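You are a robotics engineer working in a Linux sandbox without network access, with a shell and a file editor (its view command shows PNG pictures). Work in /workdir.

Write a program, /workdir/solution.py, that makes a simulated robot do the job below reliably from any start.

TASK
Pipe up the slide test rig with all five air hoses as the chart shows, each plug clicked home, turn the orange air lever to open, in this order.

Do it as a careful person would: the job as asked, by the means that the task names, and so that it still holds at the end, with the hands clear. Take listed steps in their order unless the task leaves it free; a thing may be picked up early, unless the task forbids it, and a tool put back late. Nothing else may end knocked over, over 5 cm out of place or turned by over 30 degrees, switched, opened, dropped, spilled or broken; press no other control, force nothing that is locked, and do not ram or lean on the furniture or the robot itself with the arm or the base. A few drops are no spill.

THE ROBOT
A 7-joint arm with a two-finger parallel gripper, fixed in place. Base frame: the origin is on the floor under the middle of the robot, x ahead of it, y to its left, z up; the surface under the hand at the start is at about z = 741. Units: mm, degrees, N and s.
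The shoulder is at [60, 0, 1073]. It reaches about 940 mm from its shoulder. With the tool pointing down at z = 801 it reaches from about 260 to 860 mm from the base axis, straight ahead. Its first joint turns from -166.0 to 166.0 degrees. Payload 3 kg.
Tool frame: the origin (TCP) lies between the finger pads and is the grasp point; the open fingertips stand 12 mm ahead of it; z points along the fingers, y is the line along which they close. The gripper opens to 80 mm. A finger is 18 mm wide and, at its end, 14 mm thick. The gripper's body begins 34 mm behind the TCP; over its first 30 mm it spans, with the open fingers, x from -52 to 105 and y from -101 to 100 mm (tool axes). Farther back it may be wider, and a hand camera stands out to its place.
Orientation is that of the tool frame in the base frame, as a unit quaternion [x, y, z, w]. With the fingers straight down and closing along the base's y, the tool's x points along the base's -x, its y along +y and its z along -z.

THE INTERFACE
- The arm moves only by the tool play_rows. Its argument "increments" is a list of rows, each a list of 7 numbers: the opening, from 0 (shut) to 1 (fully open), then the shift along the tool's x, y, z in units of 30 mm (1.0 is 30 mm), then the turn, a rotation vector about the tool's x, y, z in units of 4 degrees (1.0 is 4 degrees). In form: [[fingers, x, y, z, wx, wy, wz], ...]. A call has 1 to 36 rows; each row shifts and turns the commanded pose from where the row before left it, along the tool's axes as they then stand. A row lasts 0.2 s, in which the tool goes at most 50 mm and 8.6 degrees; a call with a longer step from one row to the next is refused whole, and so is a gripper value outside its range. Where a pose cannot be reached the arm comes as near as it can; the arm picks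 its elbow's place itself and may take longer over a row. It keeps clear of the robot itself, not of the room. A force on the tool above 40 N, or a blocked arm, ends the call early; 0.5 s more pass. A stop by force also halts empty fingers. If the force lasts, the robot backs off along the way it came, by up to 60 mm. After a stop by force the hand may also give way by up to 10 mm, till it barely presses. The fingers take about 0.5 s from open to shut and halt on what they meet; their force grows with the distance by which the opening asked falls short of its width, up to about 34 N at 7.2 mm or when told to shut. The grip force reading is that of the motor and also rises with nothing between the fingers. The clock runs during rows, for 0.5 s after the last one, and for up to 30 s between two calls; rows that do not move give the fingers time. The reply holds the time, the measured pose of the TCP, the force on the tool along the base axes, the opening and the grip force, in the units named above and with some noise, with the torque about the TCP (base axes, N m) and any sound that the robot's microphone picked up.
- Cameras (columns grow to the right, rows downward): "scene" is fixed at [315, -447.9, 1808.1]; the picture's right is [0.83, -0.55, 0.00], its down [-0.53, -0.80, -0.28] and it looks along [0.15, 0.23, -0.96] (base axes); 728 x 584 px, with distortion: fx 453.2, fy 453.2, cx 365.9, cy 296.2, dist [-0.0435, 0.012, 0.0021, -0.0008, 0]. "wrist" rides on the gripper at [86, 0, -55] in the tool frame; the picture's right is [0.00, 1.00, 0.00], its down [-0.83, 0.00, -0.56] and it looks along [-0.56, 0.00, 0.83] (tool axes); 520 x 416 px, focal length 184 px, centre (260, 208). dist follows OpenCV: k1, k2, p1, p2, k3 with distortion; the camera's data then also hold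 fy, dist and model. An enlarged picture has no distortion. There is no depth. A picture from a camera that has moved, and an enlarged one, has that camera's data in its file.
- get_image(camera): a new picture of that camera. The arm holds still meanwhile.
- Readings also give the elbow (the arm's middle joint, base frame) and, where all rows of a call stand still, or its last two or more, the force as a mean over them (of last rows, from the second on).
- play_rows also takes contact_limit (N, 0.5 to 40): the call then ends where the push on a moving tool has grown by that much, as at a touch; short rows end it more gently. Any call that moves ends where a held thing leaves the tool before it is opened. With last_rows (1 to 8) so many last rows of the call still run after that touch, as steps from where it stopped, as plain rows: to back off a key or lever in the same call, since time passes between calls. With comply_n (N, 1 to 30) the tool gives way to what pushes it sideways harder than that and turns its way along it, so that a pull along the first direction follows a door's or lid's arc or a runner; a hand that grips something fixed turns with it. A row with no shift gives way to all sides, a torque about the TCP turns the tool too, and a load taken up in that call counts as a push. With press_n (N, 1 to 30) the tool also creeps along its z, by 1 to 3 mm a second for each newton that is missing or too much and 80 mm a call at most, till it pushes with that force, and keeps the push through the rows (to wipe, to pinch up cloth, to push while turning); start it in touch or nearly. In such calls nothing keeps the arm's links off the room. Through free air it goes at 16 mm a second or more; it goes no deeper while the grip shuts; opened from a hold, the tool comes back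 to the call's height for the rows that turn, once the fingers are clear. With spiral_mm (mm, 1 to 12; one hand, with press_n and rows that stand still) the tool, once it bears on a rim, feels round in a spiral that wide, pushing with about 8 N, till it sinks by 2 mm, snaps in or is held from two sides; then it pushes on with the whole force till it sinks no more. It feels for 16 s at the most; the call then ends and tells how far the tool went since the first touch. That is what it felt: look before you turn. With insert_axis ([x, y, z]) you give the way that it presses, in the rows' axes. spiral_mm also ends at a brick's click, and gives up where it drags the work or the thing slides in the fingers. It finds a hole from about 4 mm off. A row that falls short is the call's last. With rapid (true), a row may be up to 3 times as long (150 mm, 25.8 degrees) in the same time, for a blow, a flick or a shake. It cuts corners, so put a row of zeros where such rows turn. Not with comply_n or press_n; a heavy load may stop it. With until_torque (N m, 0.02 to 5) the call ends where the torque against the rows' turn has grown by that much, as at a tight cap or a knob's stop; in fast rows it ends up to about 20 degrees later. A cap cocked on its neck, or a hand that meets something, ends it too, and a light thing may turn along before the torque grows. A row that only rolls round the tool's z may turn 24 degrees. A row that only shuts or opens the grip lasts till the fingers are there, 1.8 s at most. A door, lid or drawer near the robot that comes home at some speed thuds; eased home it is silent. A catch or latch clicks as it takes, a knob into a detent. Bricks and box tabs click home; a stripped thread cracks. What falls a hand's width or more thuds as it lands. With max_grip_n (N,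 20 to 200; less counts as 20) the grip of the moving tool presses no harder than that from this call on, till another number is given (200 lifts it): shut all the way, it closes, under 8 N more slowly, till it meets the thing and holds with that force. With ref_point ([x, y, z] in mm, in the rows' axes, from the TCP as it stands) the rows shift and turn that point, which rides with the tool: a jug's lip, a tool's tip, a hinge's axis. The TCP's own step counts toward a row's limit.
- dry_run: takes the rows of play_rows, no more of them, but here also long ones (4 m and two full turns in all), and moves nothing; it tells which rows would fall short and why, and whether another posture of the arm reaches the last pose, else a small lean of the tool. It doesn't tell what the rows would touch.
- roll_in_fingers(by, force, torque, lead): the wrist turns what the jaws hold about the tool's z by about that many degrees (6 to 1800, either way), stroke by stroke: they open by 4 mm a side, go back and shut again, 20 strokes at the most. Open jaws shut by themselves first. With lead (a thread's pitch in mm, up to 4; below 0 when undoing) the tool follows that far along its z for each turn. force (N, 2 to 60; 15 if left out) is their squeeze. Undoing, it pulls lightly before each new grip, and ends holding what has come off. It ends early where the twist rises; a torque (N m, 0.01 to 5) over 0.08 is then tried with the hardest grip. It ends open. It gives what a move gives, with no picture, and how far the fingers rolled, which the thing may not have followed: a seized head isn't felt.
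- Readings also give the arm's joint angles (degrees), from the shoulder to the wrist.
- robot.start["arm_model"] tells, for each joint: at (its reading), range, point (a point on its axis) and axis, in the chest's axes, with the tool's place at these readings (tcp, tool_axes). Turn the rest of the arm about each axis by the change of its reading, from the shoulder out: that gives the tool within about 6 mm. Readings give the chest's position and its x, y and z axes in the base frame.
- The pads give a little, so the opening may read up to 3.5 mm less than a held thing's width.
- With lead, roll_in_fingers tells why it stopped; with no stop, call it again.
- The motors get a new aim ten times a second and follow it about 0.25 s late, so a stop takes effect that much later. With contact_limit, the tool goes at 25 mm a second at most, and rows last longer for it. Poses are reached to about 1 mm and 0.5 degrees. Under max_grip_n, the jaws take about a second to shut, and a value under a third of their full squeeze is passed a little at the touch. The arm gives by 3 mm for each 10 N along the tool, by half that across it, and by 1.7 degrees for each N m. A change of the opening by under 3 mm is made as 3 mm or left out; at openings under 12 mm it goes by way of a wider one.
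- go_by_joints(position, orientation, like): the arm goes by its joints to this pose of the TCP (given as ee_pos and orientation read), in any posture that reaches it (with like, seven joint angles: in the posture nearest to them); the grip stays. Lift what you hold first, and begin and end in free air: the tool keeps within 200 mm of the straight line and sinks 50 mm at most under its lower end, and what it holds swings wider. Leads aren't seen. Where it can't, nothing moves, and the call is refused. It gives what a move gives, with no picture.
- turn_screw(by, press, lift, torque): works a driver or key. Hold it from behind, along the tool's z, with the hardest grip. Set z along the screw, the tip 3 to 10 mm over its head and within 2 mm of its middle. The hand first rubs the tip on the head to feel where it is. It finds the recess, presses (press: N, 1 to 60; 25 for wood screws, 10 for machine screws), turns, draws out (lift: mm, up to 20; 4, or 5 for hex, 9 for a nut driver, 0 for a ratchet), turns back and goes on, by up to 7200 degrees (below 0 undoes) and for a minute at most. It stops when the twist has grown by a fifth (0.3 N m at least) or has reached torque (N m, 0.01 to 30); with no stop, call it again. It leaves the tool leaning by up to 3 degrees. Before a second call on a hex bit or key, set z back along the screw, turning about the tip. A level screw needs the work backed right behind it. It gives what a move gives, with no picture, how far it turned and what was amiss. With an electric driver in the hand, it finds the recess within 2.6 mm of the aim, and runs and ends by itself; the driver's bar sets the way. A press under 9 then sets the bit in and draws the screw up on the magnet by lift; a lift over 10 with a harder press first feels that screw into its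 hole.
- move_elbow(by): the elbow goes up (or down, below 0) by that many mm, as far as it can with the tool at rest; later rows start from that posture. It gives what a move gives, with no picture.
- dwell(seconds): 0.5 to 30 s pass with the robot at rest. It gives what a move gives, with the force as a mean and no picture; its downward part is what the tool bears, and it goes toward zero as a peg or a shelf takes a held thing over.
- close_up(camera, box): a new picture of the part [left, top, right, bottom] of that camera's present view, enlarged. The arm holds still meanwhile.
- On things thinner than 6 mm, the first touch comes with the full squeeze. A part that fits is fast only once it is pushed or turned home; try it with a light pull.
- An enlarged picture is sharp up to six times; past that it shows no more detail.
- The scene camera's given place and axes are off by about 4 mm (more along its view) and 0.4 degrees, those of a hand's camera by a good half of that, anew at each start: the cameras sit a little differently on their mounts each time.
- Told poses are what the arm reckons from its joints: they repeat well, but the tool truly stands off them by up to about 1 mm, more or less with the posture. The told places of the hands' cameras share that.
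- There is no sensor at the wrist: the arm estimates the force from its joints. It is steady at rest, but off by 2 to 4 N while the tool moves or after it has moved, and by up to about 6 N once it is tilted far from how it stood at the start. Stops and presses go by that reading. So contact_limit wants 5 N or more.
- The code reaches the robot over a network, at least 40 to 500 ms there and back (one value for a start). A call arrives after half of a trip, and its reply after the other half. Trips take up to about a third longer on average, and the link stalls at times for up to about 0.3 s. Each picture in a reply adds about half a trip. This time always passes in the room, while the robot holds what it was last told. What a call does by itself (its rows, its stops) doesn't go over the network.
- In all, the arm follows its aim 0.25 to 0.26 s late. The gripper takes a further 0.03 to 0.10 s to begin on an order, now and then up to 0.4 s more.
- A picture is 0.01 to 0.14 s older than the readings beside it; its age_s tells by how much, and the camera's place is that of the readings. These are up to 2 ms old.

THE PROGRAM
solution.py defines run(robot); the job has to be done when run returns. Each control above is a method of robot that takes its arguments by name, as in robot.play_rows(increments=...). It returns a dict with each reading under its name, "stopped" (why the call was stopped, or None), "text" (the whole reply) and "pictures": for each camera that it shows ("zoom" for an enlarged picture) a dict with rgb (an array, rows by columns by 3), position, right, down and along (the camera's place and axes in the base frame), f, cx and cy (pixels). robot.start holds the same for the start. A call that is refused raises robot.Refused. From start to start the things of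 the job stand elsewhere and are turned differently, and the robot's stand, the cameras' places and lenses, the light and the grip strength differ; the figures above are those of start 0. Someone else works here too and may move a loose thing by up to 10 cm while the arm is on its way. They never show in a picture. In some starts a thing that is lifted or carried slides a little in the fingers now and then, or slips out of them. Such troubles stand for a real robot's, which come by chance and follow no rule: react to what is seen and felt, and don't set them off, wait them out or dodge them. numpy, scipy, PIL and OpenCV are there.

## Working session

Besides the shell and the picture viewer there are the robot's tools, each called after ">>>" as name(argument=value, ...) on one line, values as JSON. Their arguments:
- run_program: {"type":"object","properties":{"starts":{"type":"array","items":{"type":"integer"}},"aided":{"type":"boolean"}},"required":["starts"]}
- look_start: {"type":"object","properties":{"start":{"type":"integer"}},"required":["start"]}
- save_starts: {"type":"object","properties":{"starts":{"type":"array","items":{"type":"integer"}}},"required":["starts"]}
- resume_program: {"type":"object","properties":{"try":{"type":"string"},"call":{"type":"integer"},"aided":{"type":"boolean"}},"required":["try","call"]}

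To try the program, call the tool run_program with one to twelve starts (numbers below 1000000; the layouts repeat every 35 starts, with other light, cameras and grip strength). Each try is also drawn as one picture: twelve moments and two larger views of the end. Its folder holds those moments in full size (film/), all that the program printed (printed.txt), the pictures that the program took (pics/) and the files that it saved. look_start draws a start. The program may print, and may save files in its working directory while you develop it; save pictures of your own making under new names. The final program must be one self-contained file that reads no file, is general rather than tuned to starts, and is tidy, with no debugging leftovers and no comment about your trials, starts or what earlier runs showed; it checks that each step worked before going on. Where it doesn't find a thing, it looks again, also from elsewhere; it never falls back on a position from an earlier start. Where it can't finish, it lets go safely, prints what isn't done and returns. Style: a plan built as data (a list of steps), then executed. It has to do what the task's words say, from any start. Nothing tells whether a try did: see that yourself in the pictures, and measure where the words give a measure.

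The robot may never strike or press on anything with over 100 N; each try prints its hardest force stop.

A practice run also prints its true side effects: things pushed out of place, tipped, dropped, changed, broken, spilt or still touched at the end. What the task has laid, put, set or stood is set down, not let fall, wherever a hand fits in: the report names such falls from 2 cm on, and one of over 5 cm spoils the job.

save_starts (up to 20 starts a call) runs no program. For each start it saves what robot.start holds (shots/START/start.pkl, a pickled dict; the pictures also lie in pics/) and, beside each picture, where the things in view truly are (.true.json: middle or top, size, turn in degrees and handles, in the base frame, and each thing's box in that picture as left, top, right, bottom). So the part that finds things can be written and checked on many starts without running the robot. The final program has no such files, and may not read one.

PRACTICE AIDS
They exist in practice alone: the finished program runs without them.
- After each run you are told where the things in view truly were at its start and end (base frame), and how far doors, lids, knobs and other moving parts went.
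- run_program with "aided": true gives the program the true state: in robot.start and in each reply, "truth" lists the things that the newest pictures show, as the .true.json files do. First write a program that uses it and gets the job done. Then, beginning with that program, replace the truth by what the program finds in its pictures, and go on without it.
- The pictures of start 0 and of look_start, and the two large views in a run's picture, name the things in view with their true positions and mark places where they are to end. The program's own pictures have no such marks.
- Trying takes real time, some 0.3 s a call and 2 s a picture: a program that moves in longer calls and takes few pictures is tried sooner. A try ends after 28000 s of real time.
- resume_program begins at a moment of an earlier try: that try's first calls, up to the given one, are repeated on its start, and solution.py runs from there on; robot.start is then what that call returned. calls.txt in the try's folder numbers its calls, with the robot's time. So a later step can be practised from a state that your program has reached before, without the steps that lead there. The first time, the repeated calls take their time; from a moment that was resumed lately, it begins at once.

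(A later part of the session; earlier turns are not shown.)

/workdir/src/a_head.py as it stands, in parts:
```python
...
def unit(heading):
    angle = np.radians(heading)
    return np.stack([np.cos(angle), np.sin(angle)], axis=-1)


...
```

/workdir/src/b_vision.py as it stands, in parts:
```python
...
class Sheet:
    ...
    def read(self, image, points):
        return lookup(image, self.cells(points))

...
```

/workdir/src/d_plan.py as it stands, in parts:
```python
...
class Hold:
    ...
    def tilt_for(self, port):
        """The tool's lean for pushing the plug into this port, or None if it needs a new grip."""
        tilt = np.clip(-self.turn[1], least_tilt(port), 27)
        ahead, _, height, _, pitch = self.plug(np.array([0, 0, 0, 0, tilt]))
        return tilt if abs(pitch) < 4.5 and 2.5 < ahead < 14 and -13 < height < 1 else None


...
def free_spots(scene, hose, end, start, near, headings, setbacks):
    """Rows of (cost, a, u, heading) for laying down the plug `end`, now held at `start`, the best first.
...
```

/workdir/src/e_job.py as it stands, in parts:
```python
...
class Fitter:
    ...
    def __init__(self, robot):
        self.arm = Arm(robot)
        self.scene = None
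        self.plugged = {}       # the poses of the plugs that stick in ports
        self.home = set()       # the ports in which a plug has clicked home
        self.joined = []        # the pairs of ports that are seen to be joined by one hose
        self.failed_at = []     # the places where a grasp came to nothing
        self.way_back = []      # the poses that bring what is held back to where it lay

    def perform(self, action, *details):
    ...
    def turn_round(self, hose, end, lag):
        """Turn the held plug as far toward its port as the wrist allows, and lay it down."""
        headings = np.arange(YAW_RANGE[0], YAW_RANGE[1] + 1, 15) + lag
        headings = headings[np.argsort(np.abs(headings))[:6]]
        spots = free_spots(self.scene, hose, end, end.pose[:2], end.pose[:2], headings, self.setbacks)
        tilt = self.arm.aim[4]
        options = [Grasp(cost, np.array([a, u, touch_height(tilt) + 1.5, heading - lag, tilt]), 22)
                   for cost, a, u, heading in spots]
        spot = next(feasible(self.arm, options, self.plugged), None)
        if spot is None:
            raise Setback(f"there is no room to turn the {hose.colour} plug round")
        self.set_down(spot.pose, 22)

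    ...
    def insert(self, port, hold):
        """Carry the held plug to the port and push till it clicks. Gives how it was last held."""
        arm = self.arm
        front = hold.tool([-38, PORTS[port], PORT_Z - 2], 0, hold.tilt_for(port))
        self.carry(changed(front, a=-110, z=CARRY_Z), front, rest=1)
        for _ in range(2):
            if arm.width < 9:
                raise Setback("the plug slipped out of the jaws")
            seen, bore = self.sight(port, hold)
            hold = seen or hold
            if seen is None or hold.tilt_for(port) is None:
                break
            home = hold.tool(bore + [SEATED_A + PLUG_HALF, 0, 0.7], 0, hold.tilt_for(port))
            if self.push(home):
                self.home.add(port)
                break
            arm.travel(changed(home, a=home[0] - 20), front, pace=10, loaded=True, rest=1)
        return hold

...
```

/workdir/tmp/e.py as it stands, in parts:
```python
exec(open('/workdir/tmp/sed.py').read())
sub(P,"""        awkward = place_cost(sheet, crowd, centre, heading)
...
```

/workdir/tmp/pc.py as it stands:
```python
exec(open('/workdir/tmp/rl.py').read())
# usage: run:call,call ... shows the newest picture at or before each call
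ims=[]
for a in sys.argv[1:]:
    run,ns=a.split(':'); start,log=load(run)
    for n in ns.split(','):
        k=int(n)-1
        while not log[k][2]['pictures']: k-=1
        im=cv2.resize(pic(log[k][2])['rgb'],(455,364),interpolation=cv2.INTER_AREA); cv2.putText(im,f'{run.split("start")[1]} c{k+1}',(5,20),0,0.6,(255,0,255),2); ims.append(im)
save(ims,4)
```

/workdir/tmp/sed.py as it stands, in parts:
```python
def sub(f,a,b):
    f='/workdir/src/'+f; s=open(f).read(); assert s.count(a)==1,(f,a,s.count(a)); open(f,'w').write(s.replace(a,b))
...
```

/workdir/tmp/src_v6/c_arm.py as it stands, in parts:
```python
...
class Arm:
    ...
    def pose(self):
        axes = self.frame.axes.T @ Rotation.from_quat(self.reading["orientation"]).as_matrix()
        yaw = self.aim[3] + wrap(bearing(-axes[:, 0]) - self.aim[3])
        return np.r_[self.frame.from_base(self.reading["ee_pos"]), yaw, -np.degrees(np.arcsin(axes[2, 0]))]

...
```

```bash
cd /workdir && python3 tmp/pc.py 033_start7:317,340,357,374,408,425 && sed -n 70,165p runs/033_start7/log.txt | cut -c1-170
```

```text
[305s c204] survey 10 b:B2(-13),SHUT B(-13),(-102 384 -57),(-106 256 -70) y:OPEN A(-13),A4(-13),B4(-13),OPEN B(-13) r:(-279 -51 -76),(-236 -39 -74)
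[305s c204] hose length 9 [True, True]
[305s c204] PLUG blue SHUT A [-102.   384.4  -57.1] cost 0.0 [-105.8  390.3  757.1  -57.1   12. ] lag 0 wind -57
[316s c210]   took cost 0.0 lag 0 [-106.1  388.5  757.1  -57.6   12. ] open 21 dz -0.2 w 11.6 j [ 78.  45.  -1. 102. -20.  35. 106.]
[321s c212]   sight [ 7.3 -0.3 -9.4 -0.4  1.1] tilt 12 bore [-0.1 -0.3] w 11.6
[328s c216]   push True -5:[-6.7 -1.2 -5.2  0.8] 8:[  1.1  -1.1 -22.8   4.2]
[332s c222] survey 11 b:SHUT A(-13),B2(-13),SHUT B(-13),(-97 261 -39) y:OPEN A(-13),A4(-13),B4(-13),OPEN B(-13) r:(-279 -50 -76),(-237 -39 -74)
[332s c222] hose length -3 [True, True]
[332s c222] TUG blue [array([-96.9, 260.6, -38.7])]
[339s c226]   strand [ 0.4 -2.5] h 4
[344s c229]     play_rows stopped in row 10: the force on the tool changed by as much as was ask [] F [-0.3, -4.7, 1.6]
[346s c231]   took cost 0.5 lag 0 [-131.   287.1  754.2  -18.5    0. ] open 17 dz 1.1 w 2.6 j [ 50.  38.  15. 118. -21.  27.  56.]
[346s c231]   set down [-153.9  328.6  760.2  -35.1    0. ]
[358s c242] survey 12 b:SHUT A(-13),B2(-13),SHUT B(-13),(-118 305 -33) y:OPEN A(-13),A4(-13),B4(-13),OPEN B(-13) r:(-279 -50 -75),(-236 -39 -73)
[358s c242] hose length -3 [True, True]
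[358s c242] PLUG blue A2 [-118.1  304.8  -33.5] cost 3.1 [-123.9  308.6  755.5  -33.5    0. ] lag -360 wind -393
[368s c248]   took cost 3.0 lag -360 [-123.7  307.1  755.5  -33.6    0. ] open 21 dz -0.5 w 11.6 j [ 57.  39.  11. 115. -15.  27.  67.]
[368s c248]   set down [-130.   349.8  755.7   90.     0. ]
[382s c257] survey 13 b:SHUT A(-13),B2(-13),SHUT B(-13),(-131 356 83) y:OPEN A(-13),A4(-13),B4(-13),OPEN B(-13) r:(-279 -51 -76),(-236 -39 -73)
[382s c257] hose length -7 [True, True]
[382s c257] PLUG blue A2 [-131.3  356.3   82.9] cost 2.2 [-132.   350.6  755.5  -82.1    0. ] lag -180 wind -277
[393s c263]   took cost 2.2 lag -180 [-132.3  350.5  755.5  -82.2    0. ] open 26 dz 0.7 w 11.6 j [ 78.  40.  -5. 113.   6.  28. 106.]
[393s c263]   set down [-130.   341.3  755.7  165.     0. ]
[404s c266]     play_rows stopped in row 7: the force on the tool changed by as much as was aske [] F [-3.2, 0.8, 2.1]
[414s c274] survey 14 b:SHUT A(-13),B2(-13),SHUT B(-13),(-126 340 -18) y:OPEN A(-13),A4(-13),B4(-13),OPEN B(-13) r:(-279 -50 -74),(-236 -39 -73)
[414s c274] hose length -31 [True, True]
[414s c274] TUG blue [array([-125.9,  340.4,  -18.3])]
[423s c278]   strand [-1.1 -1. ] h 1
[428s c281]     play_rows stopped in row 9: the force on the tool changed by as much as was aske [] F [1.4, -1.0, -0.8]
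[430s c283]   took cost 0.4 lag 0 [-114.9  310.2  754.2   80.     0. ] open 17 dz 0.5 w 2.6 j [ 38.  46.  30. 111. -40.  34. -30.]
[430s c283]   set down [-188.9  181.4  760.2   39.     0. ]
[442s c292] survey 15 b:SHUT A(-13),B2(-13),SHUT B(-13),(-150 256 154) y:OPEN A(-13),A4(-13),B4(-13),OPEN B(-13) r:(-279 -51 -76),(-237 -39 -73)
[442s c292] hose length 1 [True, True]
[442s c292] PLUG blue A2 [-149.6  256.5  154.3] cost 2.7 [-147.1  255.3  755.5  -40.7    0. ] lag -180 wind -206
[451s c298]   took cost 2.5 lag -180 [-147.5  254.1  755.5  -41.1    0. ] open 26 dz 0.4 w 11.6 j [ 46.  36.  17. 123. -25.  24.  79.]
[451s c298]   set down [-160.   271.5  755.7  165.     0. ]
[460s c300]     play_rows stopped in row 7: the force on the tool changed by as much as was aske [] F [0.3, -0.5, 1.1]
[470s c306]   swing [7.8, 24.3, 42.8, 84.4, -14.4, 99.7, 6.5]
[472s c309] survey 16 b:SHUT A(-13),B2(-13),SHUT B(-13),(-162 273 -27) y:OPEN A(-13),A4(-13),B4(-13),OPEN B(-13) r:(-279 -50 -75),(-236 -39 -74)
[472s c309] hose length -11 [True, True]
[472s c309] PLUG blue A2 [-162.   273.2  -26.8] cost 6.3 [-161.7  273.1  757.1  -78.8   12. ] lag 0 wind -27
[483s c315]   took cost 5.7 lag 0 [-162.2  270.1  757.1  -82.9   12. ] open 52 dz -0.6 w 11.6 j [ 95.  37. -24. 124.   7.  26. 106.]
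[488s c317]   sight [ 8.  -0.5 -2.8 -0.4 10.9] tilt 12 bore [0.  1.8] w 11.6
[493s c319]     play_rows stopped in row 6: the force on the tool passed its limit at 43 N (the  [] F [-4.3, -7.9, 2.2]
[493s c319]   push False -5:[ -7.4  -1.  -11.7   3.5] 8:[-7.9 -1.4 -8.6  2.2]
[495s c321]   sight [ 7.  -0.3 -3.  -0.3  7.9] tilt 12 bore [0.2 1.7] w 11.6
[497s c322]   push False -5:[-8.5 -1.8 -6.4  0.2]
[499s c323]   LAY READY
[499s c323]   set down [-136.5   40.2  755.8    0.3    3.9]
[510s c332] survey 17 b:SHUT A(-13),B2(-13),SHUT B(-13),(-132 41 -3) y:OPEN A(-13),A4(-13),B4(-13),OPEN B(-13) r:(-279 -50 -76),(-237 -38 -73)
[510s c332] hose length -51 [True, True]
[510s c332] PLUG blue A2 [-131.8   40.7   -3.2] cost 0.0 [-138.7   41.   757.1   -3.2   12. ] lag 0 wind -3
[520s c338]   took cost 0.0 lag 0 [-137.6   40.8  757.1   -4.5   12. ] open 21 dz -0.1 w 11.6 j [ 38.  32.   1. 135. -16.   1.  15.]
[522s c340] !! no sight
[522s c340]   LAY READY
[522s c340]   set down [-107.    10.   757.5    0.    11.7]
[533s c349] survey 18 b:SHUT A(-13),B2(-13),SHUT B(-13),(-100 10 -1) y:OPEN A(-13),A4(-13),B4(-13),OPEN B(-13) r:(-279 -50 -75),(-236 -39 -73)
[533s c349] hose length -51 [True, True]
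[533s c349] PLUG blue A2 [-100.3    9.6   -0.6] cost 0.0 [-107.3    9.7  757.1   -0.6   12. ] lag 0 wind -1
[543s c355]   took cost 0.0 lag 0 [-106.7    9.7  757.1   -0.8   12. ] open 21 dz -0.5 w 11.6 j [ 30.  35.   6. 129. -17.   5.   8.]
[545s c357] !! no sight
[545s c357]   LAY READY
[545s c357]   set down [-107.    25.   757.1    0.    12.1]
[556s c366] survey 19 b:SHUT A(-13),B2(-13),SHUT B(-13),(-100 25 -1) y:OPEN A(-13),A4(-13),B4(-13),OPEN B(-13) r:(-279 -51 -76),(-236 -39 -74)
[556s c366] hose length -55 [True, True]
[556s c366] PLUG blue A2 [-100.4   24.8   -0.7] cost 0.0 [-107.4   24.9  757.1   -0.7   12. ] lag 0 wind -1
[566s c372]   took cost 0.0 lag 0 [-107.2   25.2  757.1   -0.3   12. ] open 21 dz 0.0 w 11.6 j [ 31.  35.   6. 129. -21.   5.  12.]
[568s c374] !! no sight
[568s c374]   LAY READY
[568s c374]   set down [-107.   -20.   757.6    0.    12. ]
[579s c383] survey 20 b:SHUT A(-13),B2(-13),SHUT B(-13),(-100 -18 -9) y:OPEN A(-13),A4(-13),B4(-13),OPEN B(-13) r:(-279 -50 -77),(-236 -38 -74)
[579s c383] hose length -35 [True, True]
[579s c383] PLUG blue A2 [-99.7 -17.9  -9. ] cost 0.0 [-106.7  -16.8  757.1   -9.    12. ] lag 0 wind -9
[589s c389]   took cost 0.0 lag 0 [-106.9  -17.3  757.1   -8.3   12. ] open 21 dz 0.0 w 11.6 j [ 25.  35.   7. 127. -28.   6.  21.]
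[592s c391] !! no sight
[592s c391]   LAY READY
[592s c391]   set down [-92.   10.  757.6   0.   11.8]
[602s c400] survey 21 b:SHUT A(-13),B2(-13),SHUT B(-13),(-85 7 0) y:OPEN A(-13),A4(-13),B4(-13),OPEN B(-13) r:(-279 -51 -74),(-237 -39 -75)
[602s c400] hose length -47 [True, True]
[602s c400] PLUG blue A2 [-84.6   6.9   0.4] cost 0.0 [-91.6   6.9 757.1   0.4  12. ] lag 0 wind 0
[612s c406]   took cost 0.0 lag 0 [-90.8   7.1 757.1   1.2  12. ] open 21 dz 0.2 w 11.6 j [ 22.  37.  12. 124. -32.   9.  17.]
[614s c408] !! no sight
[614s c408]   LAY READY
[614s c408]   set down [-107.   -35.   757.8    0.    12. ]
[625s c417] survey 22 b:SHUT A(-13),B2(-13),SHUT B(-13),(-101 -33 -11) y:OPEN A(-13),A4(-13),B4(-13),OPEN B(-13) r:(-279 -50 -75),(-236 -38 -73)
[625s c417] hose length -35 [True, True]
[625s c417] PLUG blue A2 [-100.5  -32.6  -11.4] cost 0.0 [-107.4  -31.2  757.1  -11.4   12. ] lag 0 wind -11
[636s c423]   took cost 0.0 lag 0 [-106.4  -31.7  757.1  -10.    12. ] open 21 dz 0.5 w 11.6 j [ 17.  37.  12. 125. -39.   9.  30.]
[639s c425]   sight [ 11.6  -0.7 -10.4  -2.5   3.1] tilt 12 bore [ 0.1 -0.2] w 11.6
[645s c429]   push True -5:[-4.9 -0.5 -1.8 -2. ] 8:[  4.3  -1.5 -12.   -2.7]
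[650s c435] survey 23 b:SHUT A(-13),A2(-13),B2(-13),SHUT B(-13) y:OPEN A(-13),A4(-13),B4(-13),OPEN B(-13) r:(-279 -51 -76),(-236 -39 -74)
[650s c435] hose length -1 [True, True]
[650s c435] PLUG red AIR [-236.5  -39.1  -73.6] cost 1.1 [-237.7  -34.7  757.6  -43.6   17. ] lag 0 wind -74
[661s c441]   took cost 1.5 lag 0 [-238.1  -32.5  756.2  -74.1    5. ] open 21 dz 0.2 w 11.6 j [ 18.  25.   8. 144. -42.  11.  95.]
[661s c441]   LAY READY
[661s c441]   set down [-92.  335.  756.9   0.    4.6]
```

View /workdir/tmp/m.png

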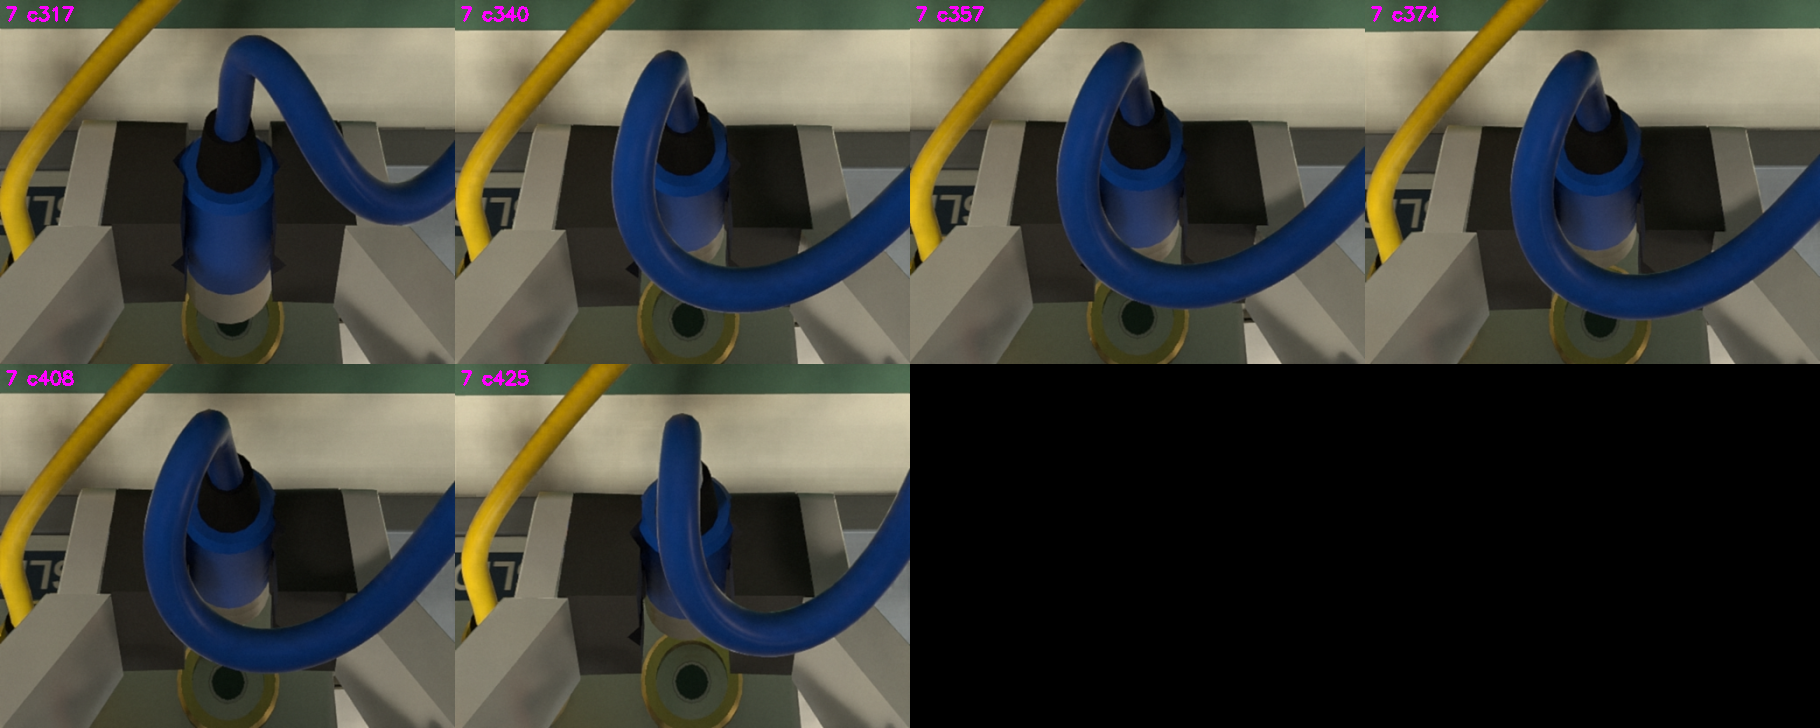

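```bash
cd /workdir && ls runs | tr '\n' ' ' | fold -w 200 | tail -6; echo; for d in runs/02[0-4]_* runs/03[1-3]_*; do if [ -f $d/log.txt ]; then n=$(grep -c "PLUG.*lag -\?[1-9]" $d/log.txt); t=$(tail -1 $d/log.txt | cut -d's' -f1); w=$(grep "PLUG" $d/log.txt | awk '{w=$NF; l=$(NF-2); if (l!=0 || w>200 || w<-160) printf "%s/%s:%s(%s) ", $4,$5,w,l}'); echo "$(basename $d) $t $w"; fi; done | cut -c1-220
```

```text
1 015_start28 015_start3 015_start6 016_start1 016_start10 016_start11 016_start22 016_start24 016_start31 016_start6 016_start8 017_start0 017_start1 017_start10 017_start2 017_start20 017_start25 01
7_start26 017_start3 017_start30 017_start31 017_start4 017_start5 018_start31 019_start10 020_start31 021_start10 022_start10 022_start12 022_start13 022_start14 022_start15 022_start16 022_start17 0
22_start26 022_start31 022_start4 022_start7 022_start9 023_start4 023_start9 024_start10 024_start12 024_start13 024_start15 024_start16 024_start17 024_start18 024_start19 024_start21 024_start26 02
4_start31 024_start7 025_start15 026_start19 027_start31 028_start17 029_start17 030_start17 031_start17 031_start23 032_start12 032_start15 032_start16 032_start18 032_start19 032_start27 032_start28
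 032_start29 032_start32 032_start33 032_start34 032_start7 033_start13 033_start15 033_start17 033_start18 033_start19 033_start20 033_start21 033_start26 033_start28 033_start29 033_start7 033_start
8 
022_start10 [162 yellow/OPEN:False(12.) yellow/B4:False(12.) yellow/OPEN:False(9.) yellow/A4:False(9.) 
022_start12 [38 
022_start13 [88 yellow/OPEN:False(12.) yellow/B4:False(12.) 
022_start14 [355 yellow/OPEN:False(12.) yellow/B4:False(12.) yellow/OPEN:False(12.) yellow/A4:False(12.) blue/SHUT:False(12.) blue/B2:False(12.) blue/A2:False(12.) blue/SHUT:False(23.) red/AIR:False(5.) red/AIR:False(20.
022_start15 [86 yellow/OPEN:False(12.) yellow/B4:False(12.) 
022_start16 [88 yellow/OPEN:False(12.) yellow/B4:False(12.) 
022_start17 [170 yellow/OPEN:False(12.) yellow/B4:False(12.) yellow/A4:False(12.) yellow/OPEN:False(12.) 
022_start26 [118 yellow/OPEN:False(12.) yellow/B4:False(12.) yellow/A4:False(12.) 
022_start31 [311 yellow/OPEN:False(12.) yellow/B4:False(12.) yellow/OPEN:False(12.) yellow/OPEN:False(12.) yellow/A4:False(12.) yellow/A4:False(12.) blue/SHUT:False(12.) blue/B2:False(12.) blue/SHUT:False(12.) 
022_start4 [33 
022_start7 [151 yellow/OPEN:False(12.) yellow/B4:False(12.) yellow/OPEN:False(9.) yellow/A4:False(9.) 
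022_start9 [33 
023_start4 [475 yellow/OPEN:False(9.) yellow/B4:False(23.) yellow/OPEN:False(12.) yellow/A4:False(9.) blue/B2:False(12.) blue/SHUT:False(12.) blue/A2:False(12.) blue/SHUT:False(12.) red/AIR:False(20.) red/P:False(9.) 
023_start9 [333 yellow/B4:False(12.) yellow/OPEN:False(5.) yellow/OPEN:False(12.) yellow/A4:False(9.) blue/SHUT:False(5.) blue/B2:False(12.) blue/A2:False(9.) blue/SHUT:False(12.) red/AIR:False(17.) red/P:False(12.) 
024_start10 [719 yellow/OPEN:False(12.) yellow/B4:False(12.) yellow/OPEN:False(9.) yellow/A4:False(9.) blue/SHUT:False(12.) blue/B2:False(12.) blue/SHUT:False(5.) blue/A2:False(12.) red/AIR:False(5.) red/AIR:False(20.) r
024_start12 [730 yellow/OPEN:False(12.) yellow/B4:True(0.) yellow/B4:True(0.) yellow/B4:False(12.) yellow/OPEN:False(9.) yellow/A4:False(5.) blue/B2:False(12.) blue/SHUT:False(12.) blue/SHUT:False(12.) blue/A2:False(12.)
024_start13 [533 yellow/OPEN:False(12.) yellow/B4:False(12.) yellow/OPEN:False(12.) yellow/A4:False(12.) blue/SHUT:False(12.) blue/B2:False(12.) blue/SHUT:False(12.) blue/A2:False(12.) red/P:False(9.) red/AIR:False(5.) r
024_start15 [808 yellow/OPEN:False(12.) yellow/B4:False(12.) yellow/A4:False(12.) yellow/OPEN:False(12.) yellow/OPEN:False(23.) yellow/A4:False(12.) blue/B2:False(12.) blue/SHUT:False(12.) blue/SHUT:False(12.) blue/A2:Fa
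024_start16 [652 yellow/OPEN:False(12.) yellow/B4:False(12.) yellow/A4:False(12.) yellow/OPEN:False(12.) blue/SHUT:False(12.) blue/B2:False(12.) blue/B2:False(12.) blue/B2:False(12.) blue/SHUT:False(9.) blue/A2:False(9.)
024_start17 [1690 yellow/OPEN:False(12.) yellow/B4:False(12.) yellow/A4:False(12.) yellow/OPEN:False(12.) yellow/OPEN:False(12.) blue/B2:False(12.) blue/B2:False(12.) blue/SHUT:False(12.) blue/A2:False(12.) blue/A2:False
024_start18 [571 yellow/OPEN:False(12.) yellow/B4:False(12.) yellow/OPEN:False(9.) yellow/A4:False(5.) blue/SHUT:False(12.) blue/SHUT:False(12.) blue/B2:False(12.) blue/B2:False(12.) blue/B2:False(12.) blue/B2:False(12.)
024_start19 [902 yellow/OPEN:False(12.) yellow/B4:False(9.) yellow/B4:False(9.) yellow/OPEN:False(9.) yellow/A4:False(5.) blue/B2:False(12.) blue/SHUT:False(12.) blue/SHUT:False(12.) blue/A2:False(5.) blue/SHUT:False(9.)
024_start21 [493 yellow/OPEN:False(12.) yellow/B4:False(12.) yellow/OPEN:False(12.) yellow/OPEN:False(12.) yellow/A4:False(9.) blue/B2:False(12.) blue/SHUT:False(23.) blue/A2:False(9.) blue/SHUT:False(12.) blue/SHUT:Fals
024_start26 [526 yellow/OPEN:False(12.) yellow/B4:False(12.) yellow/A4:False(12.) yellow/OPEN:False(12.) blue/B2:False(12.) blue/SHUT:False(12.) blue/SHUT:False(12.) blue/A2:False(12.) red/AIR:False(20.) red/P:False(9.) 
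024_start31 [630 yellow/OPEN:False(12.) yellow/B4:False(12.) yellow/OPEN:False(12.) yellow/A4:False(12.) blue/SHUT:False(12.) blue/B2:False(12.) blue/A2:True(12.) blue/SHUT:False(12.) blue/A2:False(12.) red/AIR:False(17.
024_start7 [660 yellow/OPEN:False(12.) yellow/B4:False(12.) yellow/OPEN:False(9.) yellow/A4:False(9.) blue/B2:False(12.) blue/B2:False(12.) blue/B2:False(12.) blue/SHUT:False(12.) blue/B2:False(9.) blue/B2:False(12.) blu
031_start17 [540 
031_start23 [697 blue/A2:-162(-180) red/P:259(180) red/P:-289(-180) 
032_start12 [513 
032_start15 [441 yellow/OPEN:-120(-180) blue/A2:-171(-180) 
032_start16 [398 
032_start18 [773 blue/SHUT:117(180) blue/SHUT:-181(-180) blue/SHUT:-395(-360) blue/SHUT:-269(-180) 
032_start19 [754 
032_start27 [522 blue/SHUT:-98(-180) 
032_start28 [423 
032_start29 [844 blue/SHUT:-159(-180) 
032_start32 [333 
032_start33 [478 blue/B2:291(180) 
032_start34 [665 
032_start7 [499 blue/A2:-388(-360) blue/A2:-277(-180) 
033_start13 [496 blue/A2:-165(-180) 
033_start15 [580 yellow/OPEN:-120(-180) red/AIR:302(180) 
033_start17 [539 
033_start18 [470 red/AIR:204(180) red/P:254(180) 
033_start19 [711 blue/SHUT:-107(-180) 
033_start20 [432 
033_start21 [549 blue/A2:-160(-180) 
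033_start26 [585 yellow/OPEN:346(180) 
033_start28 [597 
033_start29 [380 
033_start7 [756 blue/A2:-393(-360) blue/A2:-277(-180) blue/A2:-206(-180) 
033_start8 [641 
```

```bash
cd /workdir && cat > tmp/e1.py <<'EOF'
exec(open('tmp/sed.py').read())
sub(J, '''        self.way_back = []      # the poses that bring what is held back to where it lay
''', '''        self.unclear = set()    # the ports at which a held plug could not be made out
        self.way_back = []      # the poses that bring what is held back to where it lay
''')
sub(J, '''        """Carry the held plug to the port and push till it clicks. Gives how it was last held."""
''', '''        """Carry the held plug to the port and push till it clicks. Gives how it was last held.

        A plug that cannot be made out gets a new grip first; if its hose still hides it, it is pushed as it was taken.
        """
''')
sub(J, '''            if seen is None or hold.tilt_for(port) is None:
                break
''', '''            if seen is None and port not in self.unclear:
                self.unclear.add(port)
                break
            if hold.tilt_for(port) is None:
                break
''')
sub(J, '''        spots = free_spots(self.scene, hose, end, end.pose[:2], end.pose[:2], headings, self.setbacks)
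        tilt = self.arm.aim[4]
''', '''        yaw, tilt = self.arm.aim[3:]
        round_the_bend = end.pose[:2] + 70 * unit((yaw + lag + headings[0]) / 2)
        spots = free_spots(self.scene, hose, end, end.pose[:2], round_the_bend, headings, self.setbacks)
''')
EOF
python3 tmp/e1.py && cat tmp/mk.sh && tmp/mk.sh && cat src/z_dev.py && cat src/a_head.py src/c_arm.py
```

```text
#!/bin/bash
cd /workdir
if [ "$1" = clean ]; then cat src/[a-y]_*.py > solution.py; else cat src/[a-z]_*.py > solution.py; fi
python3 -c "import ast;ast.parse(open('solution.py').read())" && wc -l solution.py
1666 solution.py


# ===== development only =====
import pickle as _pickle, time as _time, functools as _ft, traceback as _tb
np.set_printoptions(precision=1, suppress=True, linewidth=220)
_LOG = []
_ST = {'t': 0.0, 'n': 0, 'truth': None}
_TXT = []
_print = print
def _say(*a):
    _TXT.append(' '.join(map(str, (f"[{_ST['t']:.0f}s c{len(_LOG)}]", *a))))
    if _ST.get('echo'): _print(_TXT[-1])
def print(*a): _say('!!', *a)
class _Rec:
    def __init__(s, r): s._r = r; s.start = r.start; s.Refused = r.Refused
    def __getattr__(s, name):
        def f(**kw):
            rep = getattr(s._r, name)(**kw)
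            _ST['t'] = rep.get('time', _ST['t']); _ST['n'] += len(rep.get('pictures') or {})
            if rep.get('truth'): _ST['truth'] = rep['truth']
            c = dict(rep); c['pictures'] = {k: {**p, 'rgb': None} for k, p in (rep.get('pictures') or {}).items()}
            _LOG.append((name, kw, c))
            heard = [l for l in rep['text'].splitlines() if l.startswith('heard')]
            if rep['stopped'] or (heard and heard != ['heard: snap']): _say('   ', name, str(rep['stopped'])[:70], heard, 'F', rep.get('contact_force'))
            return rep
        return f
def _wrap(cls, name, before=None, after=None):
    g = getattr(cls, name)
    @_ft.wraps(g)
    def f(self, *a, **k):
        if before: before(self, *a, **k)
        r = g(self, *a, **k)
        if after: after(self, r, *a, **k)
        return r
    setattr(cls, name, f)
def _flat(view, low, high):
    P = at_height(mesh(np.arange(low[0], high[0]), np.arange(low[1], high[1])), HOSE_Z)
    return cv2.remap(view.picture['rgb'], view.project(P).astype('f4'), None, cv2.INTER_LINEAR)
_SV = []
def _after_survey(self, r, *a, **k):
    sc = self.scene; _ST['fitter'] = self; _ST['survey_truth'] = _ST['truth']
    im = _flat(sc.sheet.view, TABLE_LOW, (25, TABLE_HIGH[1]))
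    for c, es in sc.ends.items():
        for e in es:
            p = sc.sheet.view.cast(np.array([e.point(22), e.point(36)]), HOSE_Z)
            sc.sheet.draw(im, p, 2, (0, 255, 255) if e.port else (255, 0, 255))
    _SV.append([im, f"{len(_SV)} c{len(_LOG)}"])
    _say(f'survey {len(_SV)-1}', ' '.join(f"{c[0]}:" + ','.join((f"{e.port}({e.pose[0]:.0f})" + ('' if e.port in self.home else '?')) if e.port else f"({e.pose[0]:.0f} {e.pose[1]:.0f} {e.pose[3]:.0f})" for e in es) for c, es in sc.ends.items()))
_wrap(Fitter, 'survey', after=_after_survey)
def _after_pick(self, h, *a):
    self.scene.sheet.draw(_SV[-1][0], h.path, 1, (255, 255, 255))
    for p in h.path[h.covered]: self.scene.sheet.draw(_SV[-1][0], p + 5 * unit(np.arange(0, 361, 45)), 1, (255, 0, 255))
    _say('hose not whole' if not h.whole else 'hose length', round(h.arcs[-1] - HOSE_LENGTH[h.colour]), [e.seen for e in h.ends])
_wrap(Fitter, 'pick_hose', after=_after_pick)
def _b_plug(self, hose, end, grasp, port, *a):
    _say('PLUG', hose.colour, port, end.pose[[0, 1, 3]], f'cost {grasp.cost:.1f}', grasp.pose, f'lag {grasp.lag} wind {a[0]:.0f}')
    _SV[-1][1] += ' plug ' + port
    self.scene.sheet.draw(_SV[-1][0], end.pose[:2] + 26 * unit(np.arange(0, 361, 20)), 1, (255, 255, 255))
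_wrap(Fitter, 'plug_in', before=_b_plug)
_wrap(Fitter, 'tug', before=lambda self, h, *a: _say('TUG', h.colour, [e.pose[[0, 1, 3]] for e in a[0]]))
def _b_down(self, pose, *a, **k):
    _say('  set down', pose); _SV[-1][1] += ' down'
    self.scene.sheet.draw(_SV[-1][0], np.array([self.arm.pose[:2], pose[:2]]), 2, (255, 128, 255))
_wrap(Fitter, 'set_down', before=_b_down)
_wrap(Fitter, 'take', after=lambda self, g, o, **k: _say(f'  took cost {g.cost:.1f} lag {g.lag:.0f}', g.pose, f'open {g.opening:.0f} dz {self.arm.pose[2]-g.pose[2]:.1f} w', self.arm.width, 'j', np.array(self.arm.reading['joint angles']).round()))
_wrap(Fitter, 'sight', after=lambda self, r, port, e: _say('!! no sight') if r[0] is None else _say('  sight', r[0].plug(self.arm.pose) - np.r_[self.arm.pose[:4], 0], f'tilt {self.arm.pose[4]:.0f}', 'bore', r[1][1:] - [PORTS[port], PORT_Z], 'w', self.arm.width))
def _after_move(self, r, *poses, **k):
    if k.get('pace') in (2.5, (10, 2.5)): _ST.setdefault('push', []).append(f"{poses[-1][0]-_ST['home'][0]:.0f}:" + str(np.r_[(self.pose - _ST['home'])[[0, 2]], self.force[[0, 2]]]))
_wrap(Arm, 'move', after=_after_move)
_wrap(Fitter, 'push', before=lambda self, h: _ST.update(home=h, push=[]), after=lambda self, r, h: _say('  push', r, *_ST['push']))
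_wrap(Fitter, 'measure_ports', after=lambda self, r: _say('frame', self.arm.frame.origin, round(self.arm.frame.yaw, 2), 'mount', self.arm.mount))
_wrap(Fitter, 'lay_ready', before=lambda self, *a: _say('  LAY READY'))
_wrap(Fitter, 'still_home', after=lambda self, r, *a: _say('  still home?', *a, r))
_wrap(Fitter, 'shed', before=lambda self, s: _say('  shed', s, self.arm.pose))
_wrap(Fitter, 'stray_end', after=lambda self, r, *a: r and _say('STRAY', r[1].port))
_wrap(Fitter, 'draw_out', before=lambda self, p: _say('DRAW OUT', p))
_wrap(Fitter, 'lever_angle', after=lambda self, r, a: _say('lever', r))
_wrap(Arm, 'can_follow', after=lambda self, r, *p: r or _say('  dry run fails', p[-1]))
_wrap(Arm, 'swing', before=lambda self, p: _say('  swing', self.reading['joint angles']))
_locate = locate
def locate(hose, node, *a):
    s = _locate(hose, node, *a); _say('  strand', s[:2] - hose.path[node], f'h {s[2] - HOSE_Z:.0f}'); return s
_run = run
def run(robot):
    t0 = _time.time()
    try:
        _run(_Rec(robot))
    except Exception:
        print(_tb.format_exc()[-1500:])
    _say('END real', round(_time.time() - t0), 'cpu', round(_time.process_time()))
    verdict = ''
    if _ST['truth'] and _ST.get('fitter'):
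        fr = _ST['fitter'].arm.frame; got = []
        things = _ST.get('survey_truth') or []
        plugs = [x for x in things if 'plug' in x['name']]
        for x in plugs:
            p = fr.from_base(x['centre']); port = min(PORTS, key=lambda k: abs(PORTS[k] - p[1]))
            got.append((x['name'].split()[0], port if abs(PORTS[port] - p[1]) < 4 and p[0] > -15.5 and p[2] > 775 else '?'))
        pairs = sorted((a[0], *sorted((a[1], b[1]))) for a, b in zip(got[::2], got[1::2]))
        verdict = 'PAIRS OK' if pairs == sorted((c, *sorted(ps)) for c, *ps in CHART) else f'PAIRS {pairs}'
    _print(verdict, _TXT[-2][:150].replace('All five hoses are plugged in and the air lever is open.', 'done'), '| surveys', len(_SV), 'tugs', sum('TUG' in l for l in _TXT), 'setbacks', sum('!!' in l for l in _TXT) - 1, 'pops', sum('pop' in l for l in _TXT), 'lay', sum('LAY' in l for l in _TXT), 'hang', sum('hangs' in l for l in _TXT), 'stray', sum('STRAY' in l for l in _TXT))
    if type(robot).__name__ == 'Replay': return
    open('log.txt', 'w').write('\n'.join(_TXT) + '\n')
    _pickle.dump(({k: v for k, v in robot.start.items() if k != 'pictures'}, _LOG), open('log.pkl', 'wb'))
    ims = []
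    for im, label in _SV:
        im = cv2.resize(im[::-1, ::-1], None, fx=0.62, fy=0.62, interpolation=cv2.INTER_AREA)
        cv2.putText(im, label, (5, im.shape[0] - 6), 0, 0.55, (0, 0, 255), 2); ims.append(im)
    if ims:
        ims += [ims[0] * 0] * (-len(ims) % 3)
        cv2.imwrite('surveys.png', np.vstack([np.hstack(ims[k:k + 3]) for k in range(0, len(ims), 3)])[:, :, ::-1])
"""Pipe up the slide test rig as its chart shows, then open the air lever.

The work is done in the rig's frame: the origin is under port P on the face of
the rig, the first axis (a) runs into the rig, the second (u) to the left along
it, and the third is the height. Lengths are in mm and angles in degrees.
A tool pose is (a, u, z, yaw, tilt); a plug's pose is (a, u, z, heading, pitch).
"""
import itertools
from dataclasses import dataclass

import cv2
import numpy as np
from scipy import ndimage, optimize
from scipy.spatial.transform import Rotation

# The rig, the hoses and the bench.
TABLE_Z = 741.0
HOSE_Z = TABLE_Z + 3.0
PLUG_Z = TABLE_Z + 6.5
PORT_Z = TABLE_Z + 41.0
RIG_TOP = TABLE_Z + 108.0
PORTS = {"AIR": 350.0, "OPEN A": 250.0, "SHUT A": 170.0, "A2": 70.0, "A4": 35.0,
         "P": 0.0, "B4": -35.0, "B2": -70.0, "SHUT B": -170.0, "OPEN B": -250.0}
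VALVE_PORTS = ("A2", "A4", "P", "B4", "B2")
CHART = [("yellow", "B4", "OPEN B"), ("yellow", "A4", "OPEN A"), ("blue", "B2", "SHUT B"),
         ("blue", "A2", "SHUT A"), ("red", "P", "AIR")]
PORT_COLOURS = {port: colour for colour, *ports in CHART for port in ports}
HOSE_LENGTH = {"blue": 315.0, "yellow": 455.0, "red": 625.0}
PLUG_HALF = 23.0
SEATED_A = -13.0
MAT_CENTRE = np.array([-175.0, 39.0])
MAT_HALF = np.array([128.0, 418.0])
LEVER_PIVOT = np.array([26.0, 350.0])
LEVER_ARM = 46.0
LEVER_Z = TABLE_Z + 104.0

# The hand, in the tool's frame.
CAMERA_PLACE = np.array([86.0, 0.0, -55.0])
CAMERA_AXES = np.array([[0.0, 1.0, 0.0], [-0.83, 0.0, -0.56], [-0.56, 0.0, 0.83]])
FINGER_WIDTH = 18.0
FINGER_THICKNESS = 14.0


class Setback(Exception):
    """A step did not turn out as planned."""


# ---------------------------------------------------------------- geometry

def unit(heading):
    angle = np.radians(heading)
    return np.stack([np.cos(angle), np.sin(angle)], axis=-1)


def bearing(vector):
    return np.degrees(np.arctan2(vector[..., 1], vector[..., 0]))


def wrap(angle):
    return (angle + 180.0) % 360.0 - 180.0


def length(vector):
    return np.linalg.norm(vector, axis=-1)


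def at_height(points, z):
    points = np.asarray(points, float)
    return np.concatenate([points, np.broadcast_to(z, points.shape[:-1])[..., None]], axis=-1)


def mesh(*axes):
    return np.stack(np.meshgrid(*axes, indexing="ij"), axis=-1)


def lattice(*axes):
    return mesh(*axes).reshape(-1, len(axes)).astype(float)


def port_place(port):
    return np.array([0.0, PORTS[port], PORT_Z])


def tool_axes(yaw, tilt):
    """Fingers down, leaning forward by `tilt`, with the camera behind them."""
    return Rotation.from_euler("ZY", [yaw, -tilt], degrees=True).as_matrix() * [-1, 1, -1]


def plug_axis(pose):
    pitch = np.radians(pose[..., 4])
    return at_height(unit(pose[..., 3]) * np.cos(pitch)[..., None], np.sin(pitch))


def maximise(score, guess, spread, rounds=8, count=240):
    """Cross-entropy search; `score` rates an array of parameter rows."""
    random = np.random.default_rng(0)
    mean, spread = np.array(guess, float), np.array(spread, float)
    cover = np.diag(spread ** 2)
    for _ in range(rounds):
        rows = random.multivariate_normal(mean, cover, count, method="eigh")
        best = rows[np.argsort(score(rows))[-count // 8:]]
        cover = 0.75 * (best - mean).T @ (best - mean) / len(best) + 0.25 * cover
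        mean = best.mean(axis=0)
    return mean, float(score(mean[None])[0])


class Frame:
    """A level frame, placed and turned in the robot's base frame."""

    def __init__(self, x=0.0, y=0.0, yaw=0.0, z=0.0):
        self.origin = np.array([x, y, z], float)
        self.yaw = yaw
        self.axes = Rotation.from_euler("z", yaw, degrees=True).as_matrix()

    def to_base(self, points):
        return self.origin + np.asarray(points) @ self.axes.T

    def from_base(self, points):
        return (np.asarray(points) - self.origin) @ self.axes

    def moved(self, a, u, yaw, z=0.0):
        x, y, height = self.to_base([a, u, z])
        return Frame(x, y, self.yaw + yaw, height)


# --------------------------------------------------------------------- arm

class Joints:
    """The arm's kinematics, to tell which poses it takes with its elbow up."""

    def __init__(self, start):
        model, chest = start["arm_model"], np.array(start["chest position"])
        self.at, self.range = np.array(model["at"]), np.array(model["range"])
        self.points, self.tcp = np.array(model["point"]) + chest, np.array(model["tcp"]) + chest
        self.axes = np.array(model["axis"]) / length(np.array(model["axis"]))[:, None]
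        self.tool = np.array(model["tool_axes"]).T

    def forward(self, angles):
        """The tool's place and axes, and their Jacobian."""
        turns = Rotation.from_rotvec(self.axes * (angles - self.at)[:, None], degrees=True).as_matrix()
        turn, shift, axes, points = np.eye(3), np.zeros(3), [], []
        for axis, point, step in zip(self.axes, self.points, turns):
            axes.append(turn @ axis)
            points.append(turn @ point + shift)
            shift, turn = shift + turn @ (point - step @ point), turn @ step
        place, axes = turn @ self.tcp + shift, np.array(axes)
        return place, turn @ self.tool, np.vstack([np.cross(axes, place - points).T, 200 * axes.T])

    def solve(self, place, yaw, tilt):
        """Joint angles, with the arm in one upright plane, that come nearest to a base-frame pose.

        Gives None if the pose is out of reach, or if its sideways lean would wring the wrist.
        """
        azimuth = bearing(place - self.points[0])
        outward, sideways = tilt * unit(yaw - azimuth)
        axes = tool_axes(azimuth, outward)
        angles = np.array([azimuth, 25, 0, 120, 0, 35, 0])
        for _ in range(25):
            now, turned, jacobian = self.forward(angles)
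            error = np.r_[place - now, 200 * Rotation.from_matrix(axes @ turned.T).as_rotvec()]
            if length(error) < 3.0:
                angles[6] += azimuth - yaw
                spare = np.minimum(angles - self.range[:, 0], self.range[:, 1] - angles)
                wring = np.degrees(np.arctan2(abs(sideways), max(angles[5], 6.0)))
                return angles if spare.min() > 8 and wring < min(55, spare[6] + 15) else None
            jacobian[:, [2, 4]] = 0.0
            change = jacobian.T @ np.linalg.solve(jacobian @ jacobian.T + 100 * np.eye(6), error)
            angles = angles + np.clip(np.degrees(change), -20, 20)
        return None


class Arm:
    """Moves the tool and takes pictures, in the rig's frame."""

    def __init__(self, robot):
        self.robot = robot
        self.joints = Joints(robot.start)
        self.frame, self.mount = Frame(), np.zeros(6)
        self.reading = robot.start
        self.opening = robot.start["grip_width"]
        self.aim = np.zeros(5)
        self.sounds = ""

    def call(self, control, **arguments):
        try:
            reply = getattr(self.robot, control)(**arguments)
        except self.robot.Refused as refusal:
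            raise Setback(f"{control} was refused: {refusal}") from refusal
        self.sounds += "".join(line for line in reply["text"].splitlines() if line.startswith("heard"))
        if "ee_pos" in reply:
            self.reading = reply
        return reply

    def heard(self, sound):
        """How often this sound came since the last time of asking."""
        count = self.sounds.count(sound)
        self.sounds = self.sounds.replace(sound, "")
        return count

    @property
    def width(self):
        return self.reading["grip_width"]

    @property
    def force(self):
        return np.array(self.reading["contact_force"]) @ self.frame.axes

    @property
    def pose(self):
        axes = self.frame.axes.T @ Rotation.from_quat(self.reading["orientation"]).as_matrix()
        yaw = self.aim[3] + wrap(bearing(-axes[:, 0]) - self.aim[3])
        return np.r_[self.frame.from_base(self.reading["ee_pos"]), yaw, -np.degrees(np.arcsin(axes[2, 0]))]

    def in_base(self, pose):
        return self.frame.to_base(pose[:3]), self.frame.axes @ tool_axes(*pose[3:])

    def posture(self, pose):
        return self.joints.solve(self.frame.to_base(pose[:3]), pose[3] + self.frame.yaw, pose[4])

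    def rows(self, poses, pace, loaded=False):
        """Rows through the poses, at `pace` mm a row (one number, or one for each pose).

        With `loaded` they go on from the last aim, which a load keeps the tool away from.
        """
        if loaded:
            before, (place, axes) = self.aim, self.in_base(self.aim)
        else:
            before, place = self.pose, np.array(self.reading["ee_pos"])
            axes = Rotation.from_quat(self.reading["orientation"]).as_matrix()
        rows = []
        for pose, step in zip(np.array(poses, float), np.broadcast_to(pace, len(poses))):
            change = pose - before
            count = int(np.ceil(max(length(change[:3]) / step, length(change[3:]) / 8, 1)))
            for index in range(1, count + 1):
                next_place, next_axes = self.in_base(before + change * index / count)
                turn = Rotation.from_matrix(axes.T @ next_axes).as_rotvec(degrees=True)
                shift = axes.T @ (next_place - place)
                rows.append([self.opening / 80, *(shift / 30).tolist(), *(turn / 4).tolist()])
                place, axes = next_place, next_axes
            before = pose
        return rows

    def can_follow(self, *poses):
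        return "fall short" not in self.call("dry_run", increments=self.rows(poses, 60)[:36])["text"]

    def move(self, *poses, pace=48.0, opening=None, rest=0, loaded=False, **limits):
        """Go through the poses and rest for so many rows. Gives False if the arm was stopped."""
        self.opening = self.opening if opening is None else float(opening)
        rows = self.rows(poses, pace, loaded) + [[self.opening / 80] + [0] * 6] * rest
        self.aim = np.array(poses[-1], float) if poses else self.aim
        for first in range(0, len(rows), 36):
            if self.call("play_rows", increments=rows[first:first + 36], **limits)["stopped"]:
                self.aim = self.pose
                return False
        return True

    def travel(self, *poses, **options):
        """Move through free air, and make sure of having arrived."""
        self.move(*poses, **options)
        miss = self.pose - poses[-1]
        if length(miss[:3]) > 5 or length(miss[3:]) > 4:
            raise Setback(f"the arm did not arrive ({self.reading['stopped']})")

    def swing(self, pose):
        """Go to a pose high above the bench by the joints, ending with the elbow up."""
        place, axes = self.in_base(pose)
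        like = self.posture(pose)
        posture = {} if like is None else {"like": like.tolist()}
        self.call("go_by_joints", position=place.tolist(),
                  orientation=Rotation.from_matrix(axes).as_quat().tolist(), **posture)
        self.aim = np.array(pose, float)

    def grip(self, opening):
        return self.move(opening=opening, rest=1)

    def view(self, picture):
        return View(picture, self.frame, self.mount)

    def picture(self, camera):
        return self.call("get_image", camera=camera)["pictures"][camera]

    def zoom(self, box):
        return self.call("close_up", camera="wrist", box=[int(side) for side in box])["pictures"]["zoom"]

    def look_at(self, points):
        """An enlarged view from the hand of the part of its picture that holds these points."""
        wrist = self.robot.start["pictures"]["wrist"]
        rows, columns = wrist["rgb"].shape[:2]
        pose = self.pose
        axes = tool_axes(*pose[3:])
        local = ((points - pose[:3]) @ axes - CAMERA_PLACE) @ CAMERA_AXES.T
        pixels = local[:, :2] / local[:, 2:] * wrist["f"] + [wrist["cx"], wrist["cy"]]
        size = np.array([columns, rows])
        half = size / 2 * np.clip((np.ptp(pixels, axis=0) / size).max(), 1 / 6, 1)
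        middle = np.clip((pixels.min(axis=0) + pixels.max(axis=0)) / 2, half, size - half)
        return self.view(self.zoom([*(middle - half), *(middle + half)]))

    def look_wide(self):
        """Two enlarged halves of the hand's picture, joined."""
        left, right = self.zoom([10, 45, 260, 245]), self.zoom([260, 45, 510, 245])
        return self.view({**left, "rgb": np.hstack([left["rgb"], right["rgb"]])})
```

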